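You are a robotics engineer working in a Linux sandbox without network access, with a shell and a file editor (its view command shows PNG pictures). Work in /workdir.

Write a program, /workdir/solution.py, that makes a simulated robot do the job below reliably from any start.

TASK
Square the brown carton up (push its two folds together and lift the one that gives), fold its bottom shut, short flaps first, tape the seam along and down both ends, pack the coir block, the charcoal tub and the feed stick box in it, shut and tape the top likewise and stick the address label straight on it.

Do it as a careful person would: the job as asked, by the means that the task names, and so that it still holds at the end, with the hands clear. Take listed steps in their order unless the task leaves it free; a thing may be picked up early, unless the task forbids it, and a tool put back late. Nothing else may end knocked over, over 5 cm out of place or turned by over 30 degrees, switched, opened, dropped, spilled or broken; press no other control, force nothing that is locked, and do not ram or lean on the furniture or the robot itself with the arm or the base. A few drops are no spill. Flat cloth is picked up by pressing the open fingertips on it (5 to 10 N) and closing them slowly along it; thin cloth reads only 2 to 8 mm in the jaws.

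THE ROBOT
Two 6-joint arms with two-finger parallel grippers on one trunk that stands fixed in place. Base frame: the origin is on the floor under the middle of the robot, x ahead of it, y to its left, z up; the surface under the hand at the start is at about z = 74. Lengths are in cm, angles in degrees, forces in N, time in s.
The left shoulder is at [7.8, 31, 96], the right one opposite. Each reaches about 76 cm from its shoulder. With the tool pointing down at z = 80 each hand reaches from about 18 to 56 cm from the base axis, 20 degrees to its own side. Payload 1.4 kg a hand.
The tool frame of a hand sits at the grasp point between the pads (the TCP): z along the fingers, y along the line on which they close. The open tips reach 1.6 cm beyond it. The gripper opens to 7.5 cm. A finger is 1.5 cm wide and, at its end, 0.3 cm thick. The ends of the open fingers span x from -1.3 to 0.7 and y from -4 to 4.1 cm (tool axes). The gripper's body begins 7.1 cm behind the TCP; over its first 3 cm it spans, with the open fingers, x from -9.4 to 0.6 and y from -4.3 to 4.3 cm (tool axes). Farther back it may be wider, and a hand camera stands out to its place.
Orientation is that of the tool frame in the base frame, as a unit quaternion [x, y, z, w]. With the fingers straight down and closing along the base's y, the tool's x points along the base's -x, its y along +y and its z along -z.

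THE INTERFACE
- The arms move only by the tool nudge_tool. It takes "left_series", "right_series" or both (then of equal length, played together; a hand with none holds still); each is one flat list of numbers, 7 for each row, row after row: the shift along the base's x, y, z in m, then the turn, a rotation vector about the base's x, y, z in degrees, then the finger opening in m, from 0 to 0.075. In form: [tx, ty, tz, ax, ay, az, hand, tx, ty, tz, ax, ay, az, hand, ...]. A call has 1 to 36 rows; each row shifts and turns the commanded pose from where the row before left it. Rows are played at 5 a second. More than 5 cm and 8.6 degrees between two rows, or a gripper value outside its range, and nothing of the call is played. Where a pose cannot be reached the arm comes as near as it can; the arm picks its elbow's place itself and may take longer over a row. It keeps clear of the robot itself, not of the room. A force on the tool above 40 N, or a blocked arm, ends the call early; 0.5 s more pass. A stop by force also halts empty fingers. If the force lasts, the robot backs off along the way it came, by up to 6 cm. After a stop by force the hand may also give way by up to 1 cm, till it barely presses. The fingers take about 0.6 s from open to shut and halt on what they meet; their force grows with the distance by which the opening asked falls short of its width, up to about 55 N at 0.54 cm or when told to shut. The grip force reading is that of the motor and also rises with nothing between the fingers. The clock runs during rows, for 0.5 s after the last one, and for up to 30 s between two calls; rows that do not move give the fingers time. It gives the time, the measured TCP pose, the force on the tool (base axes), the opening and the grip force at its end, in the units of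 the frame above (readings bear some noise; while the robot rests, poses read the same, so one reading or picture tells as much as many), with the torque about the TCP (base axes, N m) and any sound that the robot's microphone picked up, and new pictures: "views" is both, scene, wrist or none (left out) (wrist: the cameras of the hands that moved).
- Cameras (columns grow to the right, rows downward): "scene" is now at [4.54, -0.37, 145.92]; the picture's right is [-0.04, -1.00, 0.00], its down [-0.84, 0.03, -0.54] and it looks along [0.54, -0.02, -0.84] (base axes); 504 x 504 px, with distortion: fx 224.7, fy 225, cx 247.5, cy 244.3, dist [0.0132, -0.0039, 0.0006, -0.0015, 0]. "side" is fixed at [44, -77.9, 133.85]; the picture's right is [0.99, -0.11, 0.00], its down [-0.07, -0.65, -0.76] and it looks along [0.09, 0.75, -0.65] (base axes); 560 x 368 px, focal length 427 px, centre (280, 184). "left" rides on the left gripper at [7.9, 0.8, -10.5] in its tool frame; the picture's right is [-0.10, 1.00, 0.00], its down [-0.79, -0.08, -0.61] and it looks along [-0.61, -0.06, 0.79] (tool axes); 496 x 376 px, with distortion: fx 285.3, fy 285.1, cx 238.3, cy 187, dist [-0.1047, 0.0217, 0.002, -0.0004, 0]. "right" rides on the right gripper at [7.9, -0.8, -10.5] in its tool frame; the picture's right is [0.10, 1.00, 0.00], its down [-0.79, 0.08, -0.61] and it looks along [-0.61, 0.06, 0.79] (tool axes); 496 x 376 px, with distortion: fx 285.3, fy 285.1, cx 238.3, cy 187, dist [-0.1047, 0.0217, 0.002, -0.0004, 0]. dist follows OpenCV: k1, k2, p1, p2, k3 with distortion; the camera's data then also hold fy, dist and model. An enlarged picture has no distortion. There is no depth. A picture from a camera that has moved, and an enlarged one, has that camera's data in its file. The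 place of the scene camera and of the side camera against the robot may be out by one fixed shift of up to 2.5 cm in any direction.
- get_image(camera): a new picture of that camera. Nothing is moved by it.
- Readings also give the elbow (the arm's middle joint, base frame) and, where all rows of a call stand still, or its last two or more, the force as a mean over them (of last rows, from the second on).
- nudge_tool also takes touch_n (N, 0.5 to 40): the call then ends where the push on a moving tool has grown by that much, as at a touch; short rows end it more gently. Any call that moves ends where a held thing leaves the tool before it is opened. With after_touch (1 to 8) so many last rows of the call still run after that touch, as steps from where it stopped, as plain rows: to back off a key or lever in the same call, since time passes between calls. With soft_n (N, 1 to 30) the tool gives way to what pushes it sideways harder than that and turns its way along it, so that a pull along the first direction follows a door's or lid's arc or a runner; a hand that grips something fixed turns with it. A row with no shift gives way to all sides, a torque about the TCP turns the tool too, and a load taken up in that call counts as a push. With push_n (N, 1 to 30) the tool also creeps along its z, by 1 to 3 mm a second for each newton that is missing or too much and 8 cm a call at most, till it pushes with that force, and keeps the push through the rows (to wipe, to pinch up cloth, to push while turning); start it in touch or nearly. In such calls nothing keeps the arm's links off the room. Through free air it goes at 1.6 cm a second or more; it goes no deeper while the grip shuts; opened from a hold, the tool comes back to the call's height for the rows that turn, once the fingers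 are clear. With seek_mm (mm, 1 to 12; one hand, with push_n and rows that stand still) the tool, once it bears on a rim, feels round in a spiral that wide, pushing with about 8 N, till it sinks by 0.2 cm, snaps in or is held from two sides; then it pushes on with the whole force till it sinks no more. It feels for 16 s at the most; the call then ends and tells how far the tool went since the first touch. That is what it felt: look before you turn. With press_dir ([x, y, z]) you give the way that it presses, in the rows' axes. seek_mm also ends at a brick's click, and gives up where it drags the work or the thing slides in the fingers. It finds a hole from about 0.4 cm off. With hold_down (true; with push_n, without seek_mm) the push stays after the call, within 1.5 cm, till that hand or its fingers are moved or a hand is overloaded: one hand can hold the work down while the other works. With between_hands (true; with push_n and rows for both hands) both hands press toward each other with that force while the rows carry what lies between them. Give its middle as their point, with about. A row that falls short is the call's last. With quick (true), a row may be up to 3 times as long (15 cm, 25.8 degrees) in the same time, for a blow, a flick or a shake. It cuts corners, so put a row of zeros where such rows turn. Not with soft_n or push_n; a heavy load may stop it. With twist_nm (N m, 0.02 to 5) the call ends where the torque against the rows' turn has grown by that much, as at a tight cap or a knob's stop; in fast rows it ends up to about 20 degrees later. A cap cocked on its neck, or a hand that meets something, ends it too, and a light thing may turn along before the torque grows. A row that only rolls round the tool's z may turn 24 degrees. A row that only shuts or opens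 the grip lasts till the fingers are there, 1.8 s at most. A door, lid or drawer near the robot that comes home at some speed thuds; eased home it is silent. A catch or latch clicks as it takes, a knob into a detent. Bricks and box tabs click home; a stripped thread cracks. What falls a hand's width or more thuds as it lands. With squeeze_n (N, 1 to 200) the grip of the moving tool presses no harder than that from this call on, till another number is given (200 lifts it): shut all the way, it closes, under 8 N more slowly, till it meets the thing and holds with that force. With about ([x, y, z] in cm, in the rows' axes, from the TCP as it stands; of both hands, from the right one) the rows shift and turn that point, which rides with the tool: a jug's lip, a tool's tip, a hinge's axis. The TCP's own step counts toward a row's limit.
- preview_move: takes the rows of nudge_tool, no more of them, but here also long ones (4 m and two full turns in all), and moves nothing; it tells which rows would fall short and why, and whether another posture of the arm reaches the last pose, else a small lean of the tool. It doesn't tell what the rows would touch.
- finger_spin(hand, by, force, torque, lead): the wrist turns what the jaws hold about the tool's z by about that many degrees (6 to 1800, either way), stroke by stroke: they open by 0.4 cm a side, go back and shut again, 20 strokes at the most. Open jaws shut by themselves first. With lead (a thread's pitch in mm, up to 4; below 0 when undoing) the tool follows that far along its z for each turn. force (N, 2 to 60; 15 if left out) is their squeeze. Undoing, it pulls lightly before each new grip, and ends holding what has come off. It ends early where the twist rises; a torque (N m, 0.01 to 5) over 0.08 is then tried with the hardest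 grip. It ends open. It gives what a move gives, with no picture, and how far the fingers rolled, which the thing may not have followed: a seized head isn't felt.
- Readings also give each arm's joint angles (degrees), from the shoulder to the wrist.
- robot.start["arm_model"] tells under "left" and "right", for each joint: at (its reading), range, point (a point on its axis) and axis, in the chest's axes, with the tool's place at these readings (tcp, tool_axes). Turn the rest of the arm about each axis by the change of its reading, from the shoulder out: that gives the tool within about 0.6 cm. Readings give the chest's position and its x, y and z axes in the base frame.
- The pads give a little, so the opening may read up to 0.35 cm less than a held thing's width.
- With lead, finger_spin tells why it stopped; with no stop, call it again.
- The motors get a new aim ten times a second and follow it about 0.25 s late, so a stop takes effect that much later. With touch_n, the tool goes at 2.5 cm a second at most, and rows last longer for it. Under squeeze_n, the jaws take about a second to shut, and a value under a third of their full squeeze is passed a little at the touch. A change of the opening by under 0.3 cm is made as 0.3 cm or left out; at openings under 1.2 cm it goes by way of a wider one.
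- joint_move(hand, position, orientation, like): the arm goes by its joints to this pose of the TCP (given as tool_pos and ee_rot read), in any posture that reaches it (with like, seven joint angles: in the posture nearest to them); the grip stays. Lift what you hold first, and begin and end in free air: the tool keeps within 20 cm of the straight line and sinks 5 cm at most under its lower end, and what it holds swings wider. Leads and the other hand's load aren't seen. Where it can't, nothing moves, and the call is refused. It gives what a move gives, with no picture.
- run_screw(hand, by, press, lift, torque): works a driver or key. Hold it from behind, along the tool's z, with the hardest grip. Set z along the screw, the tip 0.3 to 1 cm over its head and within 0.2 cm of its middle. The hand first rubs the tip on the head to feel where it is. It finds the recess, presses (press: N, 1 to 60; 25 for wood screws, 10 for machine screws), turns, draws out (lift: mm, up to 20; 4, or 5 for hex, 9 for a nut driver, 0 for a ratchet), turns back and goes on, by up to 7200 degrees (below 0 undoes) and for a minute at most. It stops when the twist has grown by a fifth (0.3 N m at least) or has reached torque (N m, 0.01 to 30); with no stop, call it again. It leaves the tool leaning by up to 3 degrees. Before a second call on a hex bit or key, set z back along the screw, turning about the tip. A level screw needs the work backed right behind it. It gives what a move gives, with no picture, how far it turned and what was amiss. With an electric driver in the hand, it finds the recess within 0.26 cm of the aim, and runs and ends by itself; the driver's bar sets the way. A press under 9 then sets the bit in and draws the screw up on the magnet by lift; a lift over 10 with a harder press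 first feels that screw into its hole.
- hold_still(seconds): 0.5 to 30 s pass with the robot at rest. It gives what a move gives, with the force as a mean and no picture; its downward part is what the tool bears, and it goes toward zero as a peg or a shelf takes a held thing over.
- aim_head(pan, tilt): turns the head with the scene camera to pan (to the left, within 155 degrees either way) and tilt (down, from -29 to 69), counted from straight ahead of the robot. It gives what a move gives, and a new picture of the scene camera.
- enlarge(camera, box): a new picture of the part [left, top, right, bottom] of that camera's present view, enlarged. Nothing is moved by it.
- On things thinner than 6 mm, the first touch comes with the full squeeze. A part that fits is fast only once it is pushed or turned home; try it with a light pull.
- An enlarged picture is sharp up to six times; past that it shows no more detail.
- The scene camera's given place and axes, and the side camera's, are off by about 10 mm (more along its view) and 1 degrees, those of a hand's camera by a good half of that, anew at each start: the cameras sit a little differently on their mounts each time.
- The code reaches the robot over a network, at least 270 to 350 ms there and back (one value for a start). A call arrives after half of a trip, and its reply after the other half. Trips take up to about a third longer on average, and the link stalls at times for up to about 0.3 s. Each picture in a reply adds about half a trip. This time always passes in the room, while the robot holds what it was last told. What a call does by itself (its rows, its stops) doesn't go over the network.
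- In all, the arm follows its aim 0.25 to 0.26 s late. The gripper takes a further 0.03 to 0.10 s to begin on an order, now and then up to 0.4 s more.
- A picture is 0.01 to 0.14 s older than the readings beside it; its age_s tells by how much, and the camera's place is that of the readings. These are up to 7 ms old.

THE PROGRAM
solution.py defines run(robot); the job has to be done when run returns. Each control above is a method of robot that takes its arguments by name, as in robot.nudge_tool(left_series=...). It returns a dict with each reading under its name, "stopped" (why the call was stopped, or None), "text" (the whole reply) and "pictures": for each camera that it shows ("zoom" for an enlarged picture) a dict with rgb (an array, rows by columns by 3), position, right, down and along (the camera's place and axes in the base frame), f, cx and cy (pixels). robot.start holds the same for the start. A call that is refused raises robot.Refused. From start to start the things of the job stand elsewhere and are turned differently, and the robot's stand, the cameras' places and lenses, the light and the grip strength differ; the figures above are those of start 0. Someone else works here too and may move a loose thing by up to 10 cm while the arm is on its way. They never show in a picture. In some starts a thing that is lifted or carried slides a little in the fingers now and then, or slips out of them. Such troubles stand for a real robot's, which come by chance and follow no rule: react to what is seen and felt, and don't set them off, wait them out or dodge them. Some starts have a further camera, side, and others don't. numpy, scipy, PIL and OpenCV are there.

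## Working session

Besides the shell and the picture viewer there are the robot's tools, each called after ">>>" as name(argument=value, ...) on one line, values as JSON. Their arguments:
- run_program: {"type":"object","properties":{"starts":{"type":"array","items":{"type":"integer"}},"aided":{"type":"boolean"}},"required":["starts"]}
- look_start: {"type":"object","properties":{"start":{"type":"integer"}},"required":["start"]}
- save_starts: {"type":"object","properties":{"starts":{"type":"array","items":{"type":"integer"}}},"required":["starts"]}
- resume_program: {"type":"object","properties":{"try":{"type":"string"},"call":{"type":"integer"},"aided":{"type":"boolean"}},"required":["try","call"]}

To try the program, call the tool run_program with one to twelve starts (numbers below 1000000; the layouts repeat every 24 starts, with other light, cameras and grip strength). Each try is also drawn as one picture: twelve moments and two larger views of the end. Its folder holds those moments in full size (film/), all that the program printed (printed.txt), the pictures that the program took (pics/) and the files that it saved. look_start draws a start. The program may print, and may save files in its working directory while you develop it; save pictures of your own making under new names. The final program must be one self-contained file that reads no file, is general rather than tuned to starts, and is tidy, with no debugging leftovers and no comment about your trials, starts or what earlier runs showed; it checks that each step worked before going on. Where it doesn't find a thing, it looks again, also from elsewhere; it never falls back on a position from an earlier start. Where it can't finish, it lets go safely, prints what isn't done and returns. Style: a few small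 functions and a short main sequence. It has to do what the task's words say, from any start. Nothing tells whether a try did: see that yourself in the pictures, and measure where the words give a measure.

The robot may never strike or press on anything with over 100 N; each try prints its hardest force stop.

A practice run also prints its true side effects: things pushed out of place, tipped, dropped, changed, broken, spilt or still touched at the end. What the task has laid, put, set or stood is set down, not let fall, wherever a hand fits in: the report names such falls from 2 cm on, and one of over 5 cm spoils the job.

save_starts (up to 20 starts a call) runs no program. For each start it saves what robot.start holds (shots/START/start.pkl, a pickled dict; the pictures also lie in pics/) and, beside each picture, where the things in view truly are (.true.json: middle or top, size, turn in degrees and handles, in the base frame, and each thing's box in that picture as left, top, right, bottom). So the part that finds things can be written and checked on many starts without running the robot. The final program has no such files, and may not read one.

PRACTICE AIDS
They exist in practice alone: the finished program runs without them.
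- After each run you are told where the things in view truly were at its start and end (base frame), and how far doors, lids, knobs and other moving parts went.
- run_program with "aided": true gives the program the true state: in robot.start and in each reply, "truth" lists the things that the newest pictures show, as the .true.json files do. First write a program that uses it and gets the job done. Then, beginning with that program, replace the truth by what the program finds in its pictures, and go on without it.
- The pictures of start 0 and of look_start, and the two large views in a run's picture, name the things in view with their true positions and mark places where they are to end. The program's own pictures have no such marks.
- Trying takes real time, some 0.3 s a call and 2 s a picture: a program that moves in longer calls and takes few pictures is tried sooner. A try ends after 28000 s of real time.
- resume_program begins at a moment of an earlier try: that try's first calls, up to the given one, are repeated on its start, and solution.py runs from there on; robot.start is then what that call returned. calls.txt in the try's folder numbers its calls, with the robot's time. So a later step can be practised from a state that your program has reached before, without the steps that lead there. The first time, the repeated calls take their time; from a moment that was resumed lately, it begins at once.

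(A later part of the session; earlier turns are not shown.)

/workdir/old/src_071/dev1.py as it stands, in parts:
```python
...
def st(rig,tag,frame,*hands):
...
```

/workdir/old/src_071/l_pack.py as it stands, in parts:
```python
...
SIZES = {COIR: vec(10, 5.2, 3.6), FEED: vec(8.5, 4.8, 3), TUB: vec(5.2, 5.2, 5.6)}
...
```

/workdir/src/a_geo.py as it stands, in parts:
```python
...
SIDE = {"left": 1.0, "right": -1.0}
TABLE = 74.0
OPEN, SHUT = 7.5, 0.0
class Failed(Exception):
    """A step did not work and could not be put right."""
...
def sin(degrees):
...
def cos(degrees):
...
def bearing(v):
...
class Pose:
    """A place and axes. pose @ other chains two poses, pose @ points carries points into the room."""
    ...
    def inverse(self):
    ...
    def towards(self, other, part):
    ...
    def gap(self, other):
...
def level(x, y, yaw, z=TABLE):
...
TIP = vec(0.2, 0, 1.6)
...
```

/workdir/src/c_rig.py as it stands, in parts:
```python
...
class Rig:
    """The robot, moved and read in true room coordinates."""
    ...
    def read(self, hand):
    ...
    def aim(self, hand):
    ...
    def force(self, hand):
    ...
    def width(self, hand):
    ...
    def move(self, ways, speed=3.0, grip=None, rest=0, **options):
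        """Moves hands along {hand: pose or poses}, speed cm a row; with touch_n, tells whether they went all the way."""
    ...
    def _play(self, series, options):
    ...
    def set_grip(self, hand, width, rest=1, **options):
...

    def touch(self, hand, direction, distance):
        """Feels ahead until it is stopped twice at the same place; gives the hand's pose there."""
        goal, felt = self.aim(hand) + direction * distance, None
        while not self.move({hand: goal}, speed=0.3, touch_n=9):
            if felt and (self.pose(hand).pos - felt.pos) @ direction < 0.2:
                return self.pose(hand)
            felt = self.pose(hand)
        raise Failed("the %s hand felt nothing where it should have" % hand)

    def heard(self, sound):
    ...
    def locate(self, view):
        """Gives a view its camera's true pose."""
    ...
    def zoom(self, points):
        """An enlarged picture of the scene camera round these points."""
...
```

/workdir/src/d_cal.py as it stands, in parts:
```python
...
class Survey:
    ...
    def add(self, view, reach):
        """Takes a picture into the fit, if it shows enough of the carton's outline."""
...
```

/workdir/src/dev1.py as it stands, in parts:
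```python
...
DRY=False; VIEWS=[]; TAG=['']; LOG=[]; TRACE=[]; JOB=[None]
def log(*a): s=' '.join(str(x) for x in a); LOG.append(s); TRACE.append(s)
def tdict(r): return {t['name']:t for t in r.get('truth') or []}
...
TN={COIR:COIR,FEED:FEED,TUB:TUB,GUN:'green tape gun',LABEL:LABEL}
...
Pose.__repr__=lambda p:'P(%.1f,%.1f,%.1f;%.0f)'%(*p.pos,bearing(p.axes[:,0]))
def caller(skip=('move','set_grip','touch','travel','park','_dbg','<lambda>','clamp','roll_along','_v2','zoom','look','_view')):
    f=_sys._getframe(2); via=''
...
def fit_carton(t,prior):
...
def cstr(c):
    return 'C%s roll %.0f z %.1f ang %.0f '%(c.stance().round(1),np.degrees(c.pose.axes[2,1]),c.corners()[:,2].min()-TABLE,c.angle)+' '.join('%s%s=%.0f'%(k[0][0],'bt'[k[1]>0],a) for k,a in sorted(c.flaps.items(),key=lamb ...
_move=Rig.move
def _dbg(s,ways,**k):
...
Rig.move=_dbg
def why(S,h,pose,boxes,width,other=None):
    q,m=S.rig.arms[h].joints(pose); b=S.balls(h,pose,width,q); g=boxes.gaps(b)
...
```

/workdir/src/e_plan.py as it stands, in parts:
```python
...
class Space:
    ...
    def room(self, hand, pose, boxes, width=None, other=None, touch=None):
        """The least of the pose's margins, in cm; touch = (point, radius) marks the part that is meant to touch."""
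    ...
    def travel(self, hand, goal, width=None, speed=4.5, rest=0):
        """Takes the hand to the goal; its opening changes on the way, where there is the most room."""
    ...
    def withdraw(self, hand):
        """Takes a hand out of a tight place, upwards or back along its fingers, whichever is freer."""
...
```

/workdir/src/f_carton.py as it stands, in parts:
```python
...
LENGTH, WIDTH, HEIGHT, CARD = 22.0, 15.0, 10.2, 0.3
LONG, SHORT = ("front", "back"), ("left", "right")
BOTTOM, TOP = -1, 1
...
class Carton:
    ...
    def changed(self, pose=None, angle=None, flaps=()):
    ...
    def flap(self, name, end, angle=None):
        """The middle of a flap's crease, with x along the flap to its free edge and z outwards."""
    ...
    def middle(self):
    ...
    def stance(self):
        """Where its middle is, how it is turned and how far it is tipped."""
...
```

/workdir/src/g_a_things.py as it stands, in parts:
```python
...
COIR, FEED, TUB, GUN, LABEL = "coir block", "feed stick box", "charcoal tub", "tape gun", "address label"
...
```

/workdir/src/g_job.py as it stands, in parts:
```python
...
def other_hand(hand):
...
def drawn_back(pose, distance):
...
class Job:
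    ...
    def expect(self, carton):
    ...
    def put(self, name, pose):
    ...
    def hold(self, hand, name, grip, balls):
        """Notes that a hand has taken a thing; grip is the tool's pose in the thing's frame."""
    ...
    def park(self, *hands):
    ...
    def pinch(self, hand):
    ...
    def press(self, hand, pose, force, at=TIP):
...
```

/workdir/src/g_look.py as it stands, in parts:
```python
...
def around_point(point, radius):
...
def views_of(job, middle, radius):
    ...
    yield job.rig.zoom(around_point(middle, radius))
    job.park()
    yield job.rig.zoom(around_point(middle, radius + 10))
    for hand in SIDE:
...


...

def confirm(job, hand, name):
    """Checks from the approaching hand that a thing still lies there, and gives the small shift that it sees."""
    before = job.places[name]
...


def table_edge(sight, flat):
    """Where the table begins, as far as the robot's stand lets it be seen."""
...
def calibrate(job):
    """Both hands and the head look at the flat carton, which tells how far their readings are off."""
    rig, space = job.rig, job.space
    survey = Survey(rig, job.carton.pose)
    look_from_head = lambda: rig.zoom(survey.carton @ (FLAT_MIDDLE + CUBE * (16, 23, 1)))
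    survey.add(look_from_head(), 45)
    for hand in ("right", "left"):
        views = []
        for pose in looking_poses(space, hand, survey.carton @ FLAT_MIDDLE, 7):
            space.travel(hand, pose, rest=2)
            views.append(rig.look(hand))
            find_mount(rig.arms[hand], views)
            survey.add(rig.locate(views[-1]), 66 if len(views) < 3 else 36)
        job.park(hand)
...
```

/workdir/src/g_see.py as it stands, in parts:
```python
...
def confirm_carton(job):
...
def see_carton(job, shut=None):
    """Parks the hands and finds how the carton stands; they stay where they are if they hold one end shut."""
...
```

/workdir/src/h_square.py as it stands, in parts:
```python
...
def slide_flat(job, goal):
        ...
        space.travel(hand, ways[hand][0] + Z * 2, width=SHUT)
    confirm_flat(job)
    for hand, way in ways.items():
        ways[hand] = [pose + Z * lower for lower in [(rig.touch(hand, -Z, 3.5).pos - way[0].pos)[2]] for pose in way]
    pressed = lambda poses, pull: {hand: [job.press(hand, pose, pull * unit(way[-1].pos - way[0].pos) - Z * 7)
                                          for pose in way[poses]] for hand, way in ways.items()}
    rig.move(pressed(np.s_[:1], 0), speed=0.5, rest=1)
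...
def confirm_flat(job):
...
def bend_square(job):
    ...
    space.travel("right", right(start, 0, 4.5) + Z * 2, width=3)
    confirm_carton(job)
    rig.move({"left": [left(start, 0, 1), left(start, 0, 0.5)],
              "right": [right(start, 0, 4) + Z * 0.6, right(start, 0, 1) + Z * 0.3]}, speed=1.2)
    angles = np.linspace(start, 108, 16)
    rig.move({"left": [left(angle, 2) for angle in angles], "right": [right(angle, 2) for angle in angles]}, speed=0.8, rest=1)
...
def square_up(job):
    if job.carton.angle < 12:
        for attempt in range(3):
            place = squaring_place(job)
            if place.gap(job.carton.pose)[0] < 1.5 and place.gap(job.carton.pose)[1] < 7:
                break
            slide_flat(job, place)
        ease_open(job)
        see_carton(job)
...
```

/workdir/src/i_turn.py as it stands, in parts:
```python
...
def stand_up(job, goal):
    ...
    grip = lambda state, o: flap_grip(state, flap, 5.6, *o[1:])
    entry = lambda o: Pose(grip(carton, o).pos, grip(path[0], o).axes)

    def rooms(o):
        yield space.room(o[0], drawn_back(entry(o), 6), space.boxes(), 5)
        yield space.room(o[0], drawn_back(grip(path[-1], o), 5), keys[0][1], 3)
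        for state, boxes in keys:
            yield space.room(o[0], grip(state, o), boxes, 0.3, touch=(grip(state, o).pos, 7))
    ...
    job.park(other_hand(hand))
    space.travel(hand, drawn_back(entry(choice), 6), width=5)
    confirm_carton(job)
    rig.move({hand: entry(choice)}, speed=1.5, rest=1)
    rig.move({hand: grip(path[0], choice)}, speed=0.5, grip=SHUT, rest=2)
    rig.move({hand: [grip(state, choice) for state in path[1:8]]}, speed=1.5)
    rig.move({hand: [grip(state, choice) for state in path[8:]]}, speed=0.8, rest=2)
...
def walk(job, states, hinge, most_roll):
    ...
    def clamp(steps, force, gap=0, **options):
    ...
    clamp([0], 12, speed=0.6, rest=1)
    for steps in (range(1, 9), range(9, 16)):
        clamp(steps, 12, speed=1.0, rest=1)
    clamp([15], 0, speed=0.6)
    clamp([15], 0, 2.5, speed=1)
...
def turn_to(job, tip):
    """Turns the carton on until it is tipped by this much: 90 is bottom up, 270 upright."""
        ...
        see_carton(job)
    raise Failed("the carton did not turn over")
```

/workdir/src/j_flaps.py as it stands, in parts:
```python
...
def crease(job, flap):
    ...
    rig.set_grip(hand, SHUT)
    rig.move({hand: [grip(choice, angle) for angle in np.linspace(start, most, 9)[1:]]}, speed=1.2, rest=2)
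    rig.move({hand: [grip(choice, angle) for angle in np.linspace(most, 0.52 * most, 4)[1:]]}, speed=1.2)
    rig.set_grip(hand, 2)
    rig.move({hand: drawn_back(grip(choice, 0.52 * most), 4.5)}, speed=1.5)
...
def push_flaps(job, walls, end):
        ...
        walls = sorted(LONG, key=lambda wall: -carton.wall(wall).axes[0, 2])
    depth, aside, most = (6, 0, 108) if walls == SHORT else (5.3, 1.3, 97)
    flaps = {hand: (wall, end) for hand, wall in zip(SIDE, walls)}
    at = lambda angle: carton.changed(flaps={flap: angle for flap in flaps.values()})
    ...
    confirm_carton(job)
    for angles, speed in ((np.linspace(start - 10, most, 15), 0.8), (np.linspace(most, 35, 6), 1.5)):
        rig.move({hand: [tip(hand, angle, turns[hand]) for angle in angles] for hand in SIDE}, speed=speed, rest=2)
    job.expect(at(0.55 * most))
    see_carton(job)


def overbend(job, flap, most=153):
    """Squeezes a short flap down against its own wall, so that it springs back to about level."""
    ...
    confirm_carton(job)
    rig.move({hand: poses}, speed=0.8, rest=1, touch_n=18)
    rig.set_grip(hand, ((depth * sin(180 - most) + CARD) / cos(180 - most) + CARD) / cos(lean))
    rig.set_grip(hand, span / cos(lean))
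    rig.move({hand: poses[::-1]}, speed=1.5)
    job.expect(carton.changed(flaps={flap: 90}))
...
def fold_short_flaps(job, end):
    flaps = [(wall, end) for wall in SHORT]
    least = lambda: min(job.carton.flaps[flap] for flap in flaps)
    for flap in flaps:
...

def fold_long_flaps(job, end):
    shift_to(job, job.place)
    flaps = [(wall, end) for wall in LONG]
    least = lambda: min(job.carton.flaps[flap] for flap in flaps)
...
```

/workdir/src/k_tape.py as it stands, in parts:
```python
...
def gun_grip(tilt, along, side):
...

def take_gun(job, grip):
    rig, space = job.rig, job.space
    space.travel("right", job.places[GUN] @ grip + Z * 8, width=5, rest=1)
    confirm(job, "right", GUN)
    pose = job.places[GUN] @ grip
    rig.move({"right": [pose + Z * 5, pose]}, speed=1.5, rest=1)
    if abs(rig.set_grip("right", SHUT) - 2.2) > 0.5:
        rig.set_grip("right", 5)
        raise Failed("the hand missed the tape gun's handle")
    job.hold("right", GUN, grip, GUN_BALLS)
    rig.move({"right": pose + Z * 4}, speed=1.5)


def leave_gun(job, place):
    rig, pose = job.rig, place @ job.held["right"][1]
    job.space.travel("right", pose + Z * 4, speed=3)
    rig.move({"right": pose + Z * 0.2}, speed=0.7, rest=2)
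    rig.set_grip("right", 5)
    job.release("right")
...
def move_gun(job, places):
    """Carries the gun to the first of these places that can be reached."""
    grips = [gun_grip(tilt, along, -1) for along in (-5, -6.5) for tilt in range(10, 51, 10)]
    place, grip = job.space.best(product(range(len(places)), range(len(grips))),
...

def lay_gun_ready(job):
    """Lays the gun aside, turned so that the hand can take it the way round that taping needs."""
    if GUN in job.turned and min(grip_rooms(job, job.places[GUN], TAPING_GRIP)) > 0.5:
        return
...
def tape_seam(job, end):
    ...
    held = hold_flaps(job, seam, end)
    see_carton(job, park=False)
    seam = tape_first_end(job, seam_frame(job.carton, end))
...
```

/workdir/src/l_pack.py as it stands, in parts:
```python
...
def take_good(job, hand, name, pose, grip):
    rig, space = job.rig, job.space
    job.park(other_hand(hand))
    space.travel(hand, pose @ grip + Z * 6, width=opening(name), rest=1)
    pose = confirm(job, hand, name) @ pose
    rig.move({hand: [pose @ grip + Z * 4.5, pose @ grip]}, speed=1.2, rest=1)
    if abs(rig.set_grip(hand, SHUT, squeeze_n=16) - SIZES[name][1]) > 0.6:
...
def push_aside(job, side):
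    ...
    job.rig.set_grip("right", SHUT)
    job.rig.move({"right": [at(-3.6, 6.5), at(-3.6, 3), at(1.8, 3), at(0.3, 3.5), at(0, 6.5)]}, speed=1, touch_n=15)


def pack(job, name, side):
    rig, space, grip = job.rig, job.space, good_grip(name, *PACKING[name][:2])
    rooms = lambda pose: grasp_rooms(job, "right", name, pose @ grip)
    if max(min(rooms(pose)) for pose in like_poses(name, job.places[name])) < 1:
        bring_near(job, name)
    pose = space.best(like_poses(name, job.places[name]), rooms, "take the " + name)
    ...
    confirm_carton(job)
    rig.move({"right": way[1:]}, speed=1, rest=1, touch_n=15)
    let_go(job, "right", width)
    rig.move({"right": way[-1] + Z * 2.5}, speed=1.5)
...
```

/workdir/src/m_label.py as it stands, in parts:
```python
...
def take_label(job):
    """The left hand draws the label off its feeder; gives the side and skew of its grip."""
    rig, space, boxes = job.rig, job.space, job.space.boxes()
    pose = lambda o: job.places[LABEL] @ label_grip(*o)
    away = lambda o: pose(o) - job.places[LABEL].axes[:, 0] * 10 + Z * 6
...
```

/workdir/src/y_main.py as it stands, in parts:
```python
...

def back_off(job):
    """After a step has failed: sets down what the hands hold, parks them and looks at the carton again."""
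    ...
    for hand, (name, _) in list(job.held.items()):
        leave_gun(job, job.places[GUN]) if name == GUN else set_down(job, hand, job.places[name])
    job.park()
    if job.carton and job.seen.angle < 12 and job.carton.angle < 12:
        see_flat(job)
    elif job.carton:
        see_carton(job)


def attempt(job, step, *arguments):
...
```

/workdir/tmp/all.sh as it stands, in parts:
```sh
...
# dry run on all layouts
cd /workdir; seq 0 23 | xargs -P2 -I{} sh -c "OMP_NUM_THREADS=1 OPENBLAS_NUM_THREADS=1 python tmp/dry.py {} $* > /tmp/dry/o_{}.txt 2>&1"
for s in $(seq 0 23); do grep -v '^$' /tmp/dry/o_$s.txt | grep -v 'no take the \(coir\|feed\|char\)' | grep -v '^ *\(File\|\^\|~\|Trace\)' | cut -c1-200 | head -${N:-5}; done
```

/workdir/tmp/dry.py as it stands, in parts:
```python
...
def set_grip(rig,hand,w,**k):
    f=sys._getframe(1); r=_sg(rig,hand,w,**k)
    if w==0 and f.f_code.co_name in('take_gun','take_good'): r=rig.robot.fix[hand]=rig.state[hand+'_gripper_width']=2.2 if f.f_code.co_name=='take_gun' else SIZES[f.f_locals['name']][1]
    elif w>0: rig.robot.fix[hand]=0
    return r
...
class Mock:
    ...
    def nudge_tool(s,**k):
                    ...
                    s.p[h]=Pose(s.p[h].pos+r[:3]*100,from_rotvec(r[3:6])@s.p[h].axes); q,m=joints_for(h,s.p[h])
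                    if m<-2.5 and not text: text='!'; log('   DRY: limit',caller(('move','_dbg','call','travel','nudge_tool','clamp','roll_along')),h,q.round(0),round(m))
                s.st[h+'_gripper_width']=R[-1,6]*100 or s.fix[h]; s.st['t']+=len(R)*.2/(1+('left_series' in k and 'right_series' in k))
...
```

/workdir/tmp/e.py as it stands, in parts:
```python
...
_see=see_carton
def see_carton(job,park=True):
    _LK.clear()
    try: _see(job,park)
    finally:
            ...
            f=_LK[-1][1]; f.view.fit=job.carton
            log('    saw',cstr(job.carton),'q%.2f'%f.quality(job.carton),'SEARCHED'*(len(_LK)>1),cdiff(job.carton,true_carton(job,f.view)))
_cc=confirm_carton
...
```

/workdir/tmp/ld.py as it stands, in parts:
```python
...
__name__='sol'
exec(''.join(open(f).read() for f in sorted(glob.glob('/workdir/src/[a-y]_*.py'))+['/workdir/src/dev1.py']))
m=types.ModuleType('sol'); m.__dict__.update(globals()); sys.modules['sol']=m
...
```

```bash
cd /workdir; cat > tmp/ed1.py <<'EOF'
exec(open('/workdir/tmp/sub.py').read())
sub('src/c_rig.py','''    def touch(self, hand, direction, distance):
        """Feels ahead until it is stopped twice at the same place; gives the hand's pose there."""
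        goal, felt = self.aim(hand) + direction * distance, None
        while not self.move({hand: goal}, speed=0.3, touch_n=9):
            if felt and (self.pose(hand).pos - felt.pos) @ direction < 0.2:
                return self.pose(hand)
            felt = self.pose(hand)
        raise Failed("the %s hand felt nothing where it should have" % hand)
''','''    def feel(self, hand, way, speed, force):
        """Follows a way until it is stopped twice at the same place; tells whether it got to the end."""
        way, stops = list(way), []
        while not self.move({hand: way}, speed=speed, rest=1, touch_n=force):
            here = self.pose(hand)
            if any(here.gap(stop)[0] < 0.2 for stop in stops):
                return False
            stops.append(here)
            while len(way) > 1 and here.gap(way[1])[0] < way[0].gap(way[1])[0]:
                way.pop(0)
        return True

    def touch(self, hand, direction, distance):
        if self.feel(hand, [self.aim(hand) + direction * distance], 0.3, 9):
            raise Failed("the %s hand felt nothing where it should have" % hand)
        return self.pose(hand)
''')
sub('src/h_square.py','''        confirm_flat(job)
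        rig.move({hand: flat @ beside + Z * 1.2}, speed=1)
        frames[hand] = flat + Z * (rig.touch(hand, -Z, 2.7).pos - (flat @ beside).pos)[2]
''','''        rig.move({hand: flat @ beside + Z * 1.4}, speed=1)
        frames[hand] = flat + Z * (rig.touch(hand, -Z, 2.9).pos - (flat @ beside).pos)[2]
        confirm_flat(job)
''')
sub('src/h_square.py','''    confirm_flat(job)
    for hand, way in ways.items():
        ways[hand] = [pose + Z * lower for lower in [(rig.touch(hand, -Z, 3.5).pos - way[0].pos)[2]] for pose in way]
''','''    for hand, way in ways.items():
        ways[hand] = [pose + Z * lower for lower in [(rig.touch(hand, -Z, 3.9).pos - way[0].pos)[2]] for pose in way]
    confirm_flat(job)
''')
sub('src/i_turn.py','''    entry = lambda o: Pose(grip(carton, o).pos, grip(path[0], o).axes)

    def rooms(o):
        yield space.room(o[0], drawn_back(entry(o), 6), space.boxes(), 5)
''','''    entry = lambda o: Pose(grip(carton, o).pos, grip(path[0], o).axes)
    before = lambda o: drawn_back(entry(o), 3) + carton.flap(*flap).axes[:, 0] * 4

    def rooms(o):
        yield space.room(o[0], before(o), space.boxes(), 5)
''')
sub('src/i_turn.py','''    space.travel(hand, drawn_back(entry(choice), 6), width=5)
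    confirm_carton(job)
    rig.move({hand: entry(choice)}, speed=1.5, rest=1)
    rig.move({hand: grip(path[0], choice)}, speed=0.5, grip=SHUT, rest=2)
''','''    space.travel(hand, before(choice), width=5)
    rig.move({hand: entry(choice)}, speed=1.5, rest=1)
    confirm_carton(job)
    rig.move({hand: grip(path[0], choice)}, speed=0.5, grip=SHUT)
    job.pinch(hand)
''')
sub('src/i_turn.py','''    for steps in (range(1, 9), range(9, 16)):
        clamp(steps, 12, speed=1.0, rest=1)
''','''    clamp(range(1, 11), 12, speed=1.0)
    clamp(range(11, 16), 7, speed=1.0, rest=1)
''')
sub('src/i_turn.py','''    for attempt in range(3):
        now = 90 * round(job.carton.stance()[3] / 90)
        if now >= tip:
            return
        if now == 0:
''','''    for attempt in range(5):
        now = 90 * round(job.carton.stance()[3] / 90)
        if now == tip:
            return
        if not 0 <= now < tip:
            break
        if now == 0:
            square_up(job)
''')
sub('src/i_turn.py','raise Failed("the carton did not turn over")','raise Failed("the carton does not stand the right way up")')
sub('src/j_flaps.py','''    confirm_carton(job)
    rig.move({hand: grip(choice, start)}, speed=1.5)
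    rig.set_grip(hand, SHUT)
''','''    confirm_carton(job)
    rig.move({hand: grip(choice, start)}, speed=1.5)
    job.pinch(hand)
''')
sub('src/k_tape.py','''def take_gun(job, grip):
    rig, space = job.rig, job.space
    space.travel("right", job.places[GUN] @ grip + Z * 8, width=5, rest=1)
    confirm(job, "right", GUN)
    pose = job.places[GUN] @ grip
    rig.move({"right": [pose + Z * 5, pose]}, speed=1.5, rest=1)
    if abs(rig.set_grip("right", SHUT) - 2.2) > 0.5:
        rig.set_grip("right", 5)
        raise Failed("the hand missed the tape gun's handle")
    job.hold("right", GUN, grip, GUN_BALLS)
    rig.move({"right": pose + Z * 4}, speed=1.5)
''','''def take_gun(job, grip):
    pick_up(job, "right", GUN, job.places[GUN], grip, GUN_BALLS, 2.2, 5, 200)
''')
sub('src/k_tape.py','''    job.space.travel("right", pose + Z * 4, speed=3)
    rig.move({"right": pose + Z * 0.2}, speed=0.7, rest=2)
''','''    job.space.travel("right", pose + Z * 4, speed=3)
    rig.feel("right", [pose + Z * 0.2], 0.7, 14)
''')
sub('src/k_tape.py','''    grips = [gun_grip(tilt, along, -1)''','''    locate(job, GUN)
    grips = [gun_grip(tilt, along, -1)''')
sub('src/k_tape.py','''    lay_gun_ready(job)
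    take_gun(job, TAPING_GRIP)
''','''    locate(job, GUN)
    lay_gun_ready(job)
    take_gun(job, TAPING_GRIP)
''')
sub('src/k_tape.py','see_carton(job, park=False)','see_carton(job, shut=end)')
sub('src/k_tape.py','''    leave_gun(job, job.places[GUN])
    see_carton(job)
''','''    leave_gun(job, job.places[GUN])
    see_carton(job)
    if min(job.carton.flaps[wall, end] for wall in LONG) < 72:
        raise Failed("the tape does not hold the flaps")
    job.taped.add(end)
    job.seen = job.carton.changed(flaps={(wall, end): 90 for wall in LONG + SHORT})
    job.expect(job.seen)
''')
sub('src/g_look.py','''def table_edge(''','''def pick_up(job, hand, name, pose, grip, balls, thickness, opening, squeeze):
    """Comes down on a thing, making sure on the way that it is still there, and lifts it."""
    rig = job.rig
    job.space.travel(hand, pose @ grip + Z * 7, width=opening, rest=1)
    pose = confirm(job, hand, name) @ pose
    if not rig.feel(hand, [pose @ grip + Z * 4.5, pose @ grip], 1.2, 14):
        raise Failed("the hand met something on its way to the " + name)
    pose = confirm(job, hand, name) @ pose
    if abs(rig.set_grip(hand, SHUT, squeeze_n=squeeze) - thickness) > 0.6:
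        raise Failed("the hand missed the " + name)
    job.hold(hand, name, grip, balls)
    rig.move({hand: rig.aim(hand) + Z * 5}, speed=1.5, rest=1)
    if abs(rig.width(hand) - thickness) > 0.6:
        raise Failed("the %s slipped" % name)


def table_edge(''')
sub('src/g_look.py','''    pose = confirm(job, hand, name) @ pose
    if abs(rig.set''','''    confirm(job, hand, name)
    if abs(rig.set''')
sub('src/l_pack.py','''    rig, space = job.rig, job.space
    job.park(other_hand(hand))
    space.travel(hand, pose @ grip + Z * 6, width=opening(name), rest=1)
    pose = confirm(job, hand, name) @ pose
    rig.move({hand: [pose @ grip + Z * 4.5, pose @ grip]}, speed=1.2, rest=1)
    if abs(rig.set_grip(hand, SHUT, squeeze_n=16) - SIZES[name][1]) > 0.6:
        let_go(job, hand, opening(name))
        raise Failed("the hand missed the " + name)
    job.hold(hand, name, grip, good_balls(name))
    rig.move({hand: pose @ grip + Z * 6}, speed=1.5)
''','''    job.park(other_hand(hand))
    pick_up(job, hand, name, pose, grip, good_balls(name), SIZES[name][1], opening(name), 16)
''')
sub('src/l_pack.py','''    rooms = lambda pose: grasp_rooms(job, "right", name, pose @ grip)
    if max''','''    rooms = lambda pose: grasp_rooms(job, "right", name, pose @ grip)
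    locate(job, name)
    if max''')
sub('src/l_pack.py','''    rig.move({"right": way[1:]}, speed=1, rest=1, touch_n=15)
''','''    if not rig.feel("right", way[1:], 1, 15) and rig.pose("right").pos[2] > way[-1].pos[2] + 1.5:
        raise Failed("the %s did not go down into the carton" % name)
''')
sub('src/l_pack.py','''    job.rig.move({"right": [at(-3.6, 6.5), at(-3.6, 3), at(1.8, 3), at(0.3, 3.5), at(0, 6.5)]}, speed=1, touch_n=15)
''','''    job.rig.feel("right", [at(-3.6, 6.5), at(-3.6, 3), at(1.8, 3)], 1, 15)
    job.rig.move({"right": [job.rig.pose("right").towards(at(-3.6, 3), 0.25) + Z / 2, at(0, 6.5)]}, speed=1)
''')
sub('src/m_label.py','''    rig, space, boxes = job.rig, job.space, job.space.boxes()
    pose = lambda o''','''    locate(job, LABEL)
    rig, space, boxes = job.rig, job.space, job.space.boxes()
    pose = lambda o''')
sub('src/y_main.py',open('/workdir/src/y_main.py').read().split('def back_off(job):')[1].split('    job.park()\n')[0],'''
    """After a step has failed: frees the hands, sets down what they hold and looks at the carton again."""
    rig = job.rig
    for hand in SIDE:
        if hand in job.held and rig.set_grip(hand, SHUT, rest=3) < 1:
            name, grip = job.held[hand]
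            lost = rig.pose(hand) @ grip.inverse()
            job.put(name, level(*lost.pos[:2], bearing(lost.axes[:, 0])))
            let_go(job, hand, 3)
        elif hand not in job.held and 0.12 < rig.width(hand) < 7:
            let_go(job, hand, min(OPEN, rig.width(hand) + 1.5))
        job.space.withdraw(hand)
    for hand, (name, _) in list(job.held.items()):
        leave_gun(job, job.places[GUN]) if name == GUN else set_down(job, hand, job.places[name])
''')
EOF
python tmp/ed1.py; cat tmp/sub.py; sed -n 1,25p src/y_main.py
```

```text
def sub(f,a,b):
    f='/workdir/src/'+f if '/' not in f else f
    s=open(f).read(); assert s.count(a)==1,(f,a,s.count(a)); open(f,'w').write(s.replace(a,b))


# ---------------------------------------------------------------- the job

def back_off(job):
    """After a step has failed: frees the hands, sets down what they hold and looks at the carton again."""
    rig = job.rig
    for hand in SIDE:
        if hand in job.held and rig.set_grip(hand, SHUT, rest=3) < 1:
            name, grip = job.held[hand]
            lost = rig.pose(hand) @ grip.inverse()
            job.put(name, level(*lost.pos[:2], bearing(lost.axes[:, 0])))
            let_go(job, hand, 3)
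        elif hand not in job.held and 0.12 < rig.width(hand) < 7:
            let_go(job, hand, min(OPEN, rig.width(hand) + 1.5))
        job.space.withdraw(hand)
    for hand, (name, _) in list(job.held.items()):
        leave_gun(job, job.places[GUN]) if name == GUN else set_down(job, hand, job.places[name])
    job.park()
    if job.carton and job.seen.angle < 12 and job.carton.angle < 12:
        see_flat(job)
    elif job.carton:
        see_carton(job)
```

```bash
cd /workdir; cat > tmp/ed2.py <<'EOF'
exec(open('/workdir/tmp/sub.py').read())
sub('src/j_flaps.py','''    depth, aside, most = (6, 0, 108) if walls == SHORT else (5.3, 1.3, 97)
''','''    depth, aside, most, force = (6, 0, 108, 0) if walls == SHORT else (5.3, 1.3, 95, 9)
''')
sub('src/j_flaps.py','''    for angles, speed in ((np.linspace(start - 10, most, 15), 0.8), (np.linspace(most, 35, 6), 1.5)):
        rig.move({hand: [tip(hand, angle, turns[hand]) for angle in angles] for hand in SIDE}, speed=speed, rest=2)
    job.expect(at(0.55 * most))
''','''    push = lambda hand, angle: job.press(hand, tip(hand, angle, turns[hand]), carton.flap(*flaps[hand], angle).axes[:, 2]
                                         * np.interp(angle, (start, most), (0, -force)))
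    rig.move({hand: [push(hand, angle) for angle in np.linspace(start - 10, most, 15)] for hand in SIDE}, speed=0.8, rest=4)
    rig.move({hand: [tip(hand, angle, turns[hand]) for angle in np.linspace(most, 30, 6)] for hand in SIDE}, speed=1.5)
    job.expect(at(0.6 * most - 11))
''')
sub('src/j_flaps.py','def overbend(job, flap, most=153):','def overbend(job, flap, most=163, hold=0):')
sub('src/j_flaps.py','''    rig.move({hand: poses}, speed=0.8, rest=1, touch_n=18)
    rig.set_grip(hand, ((depth * sin(180 - most) + CARD) / cos(180 - most) + CARD) / cos(lean))
    rig.set_grip(hand, span / cos(lean))
''','''    if not rig.feel(hand, poses, 0.8, 18):
        raise Failed("the fingers did not get past the wall's edge")
    rig.set_grip(hand, ((depth * sin(180 - most) + CARD) / cos(180 - most) + CARD) / cos(lean), rest=4, squeeze_n=16)
    held_for(job, hand, hold)
    rig.set_grip(hand, span / cos(lean), squeeze_n=200)
''')
sub('src/j_flaps.py','''speed=1.2, rest=2)
    rig.move({hand: [grip(choice, angle) for angle in np.linspace(most, 0.52''','''speed=1.2, rest=2)
    held_for(job, hand, 12 * (flap[0] in ("back", "left")))
    rig.move({hand: [grip(choice, angle) for angle in np.linspace(most, 0.52''')
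sub('src/j_flaps.py','''    flaps = [(wall, end) for wall in SHORT]
    least =''','''    turn_to(job, 180 + 90 * end)
    flaps = [(wall, end) for wall in SHORT]
    least =''')
sub('src/j_flaps.py','''def fold_long_flaps(job, end):
''','''def fold_long_flaps(job, end):
    turn_to(job, 180 + 90 * end)
''')
sub('tmp/e.py','''def see_carton(job,park=True):
    _LK.clear()
    try: _see(job,park)''','''def see_carton(job,shut=None):
    _LK.clear()
    try: _see(job,shut)''')
sub('tmp/e.py',"(len(_LK)>1)","(len(_LK)>2)")
open('/workdir/tmp/e.py','a').write('''
def held_for(job,hand,s):
    if DRY: return
    if s: job.rig.robot.hold_still(seconds=s)
    log('    held',s,'w%.2f F%.0f'%(job.rig.width(hand),job.rig.state[hand+'_gripper_force']),cstr(true_carton(job,job.rig.zoom(around_point(job.carton.middle(),21)))))
_ob=overbend
def overbend(job,flap):
    if flap==('left',BOTTOM) and job.carton.flaps[flap]<70:
        _ob(job,flap,146,0); _ob(job,flap,146,20)
    _ob(job,flap,163,20*(flap[1]==TOP))
''')
sub('tmp/dry.py','''def see_carton(job,park=True):
    if park: job.park()''','''def see_carton(job,shut=None):
    if shut is None: job.park()''')
sub('tmp/dry.py','''    if w==0 and f.f_code.co_name in('take_gun','take_good'): r=rig.robot.fix[hand]=rig.state[hand+'_gripper_width']=2.2 if f.f_code.co_name=='take_gun' else SIZES[f.f_locals['name']][1]
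''','''    if w==0 and f.f_code.co_name=='pick_up': r=rig.robot.fix[hand]=rig.state[hand+'_gripper_width']=f.f_locals['thickness']
    elif w==0 and f.f_code.co_name=='pinch': r=.26
''')
s=open('/workdir/src/dev1.py').read()
a=s.index('_move=Rig.move'); b=s.index('def why(')
s=s[:a]+'''_play=Rig._play
def _dbg(s,series,options):
    who=caller(); stop=_play(s,series,options); st=s.state; o='  #%d t%.0f %s'%(s.robot.n,st['t'],who)
    for h in series:
        p=s.pose(h); o+=' %s tip%s lag%s F%s w%.2f'%(h[0].upper(),(p@TIP).round(1),(p@TIP-s.aim(h)@TIP).round(1),s.force(h).round(0),s.width(h))
    o+=''.join(' ['+l[:60]+']' for l in st['text'].split('\\n') if 'heard' in l)
    t=tdict(st)
    if t and getattr(JOB[0],'carton',None):
        c=fit_carton(t,JOB[0].carton)
        if c.err<9: o+='\\n         '+cstr(c)
        for h,(n,g) in JOB[0].held.items():
            if TN[n] in t: o+=' | %s in hand %s'%(n[:4],((s.pose(h)@g.inverse()).inverse()@t[TN[n]]['centre']).round(1))
    TRACE.append(o)
    if (stop or 'out of reach' in st['text']) and 'touc' not in who:
        log('  !! #%d %s'%(s.robot.n,who),[l[:170] for l in st['text'].split('\\n') if 'reach' in l or l.startswith('stopped')])
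    return stop
Rig._play=_dbg
'''+s[b:]
s=s.replace("skip=('move',","skip=('move','feel','pinch','let_go',")
open('/workdir/src/dev1.py','w').write(s)
sub('tmp/dry.py',"caller(('move',","caller(('move','_play','feel',")
EOF
python tmp/ed2.py; ./m 0-15; time python tmp/dry.py 0; python tmp/dry.py 1
```

```text
 0 step 15 ok troubles 0 real 20

 1 step 15 ok troubles 0 real 17

real	0m20.582s
user	0m20.403s
sys	0m0.228s
```

```bash
cd /workdir; cat >> tmp/e.py <<'EOF'
_cf=confirm
def confirm(job,hand,name):
    if name==LABEL or job.rig.pose(hand).pos[2]>TABLE+8.3+2*(name==TUB)-2*(name in(GUN,FEED)): return _cf(job,hand,name)
    try: return _cf(job,hand,name)
    except Failed: log('    SECOND CONFIRM FAILED',name)
EOF
./m 0-15; python tmp/dry.py 9; rm -rf old/src_074; cp -r src old/src_074
```

```text
 9 step 15 ok troubles 0 real 20
```

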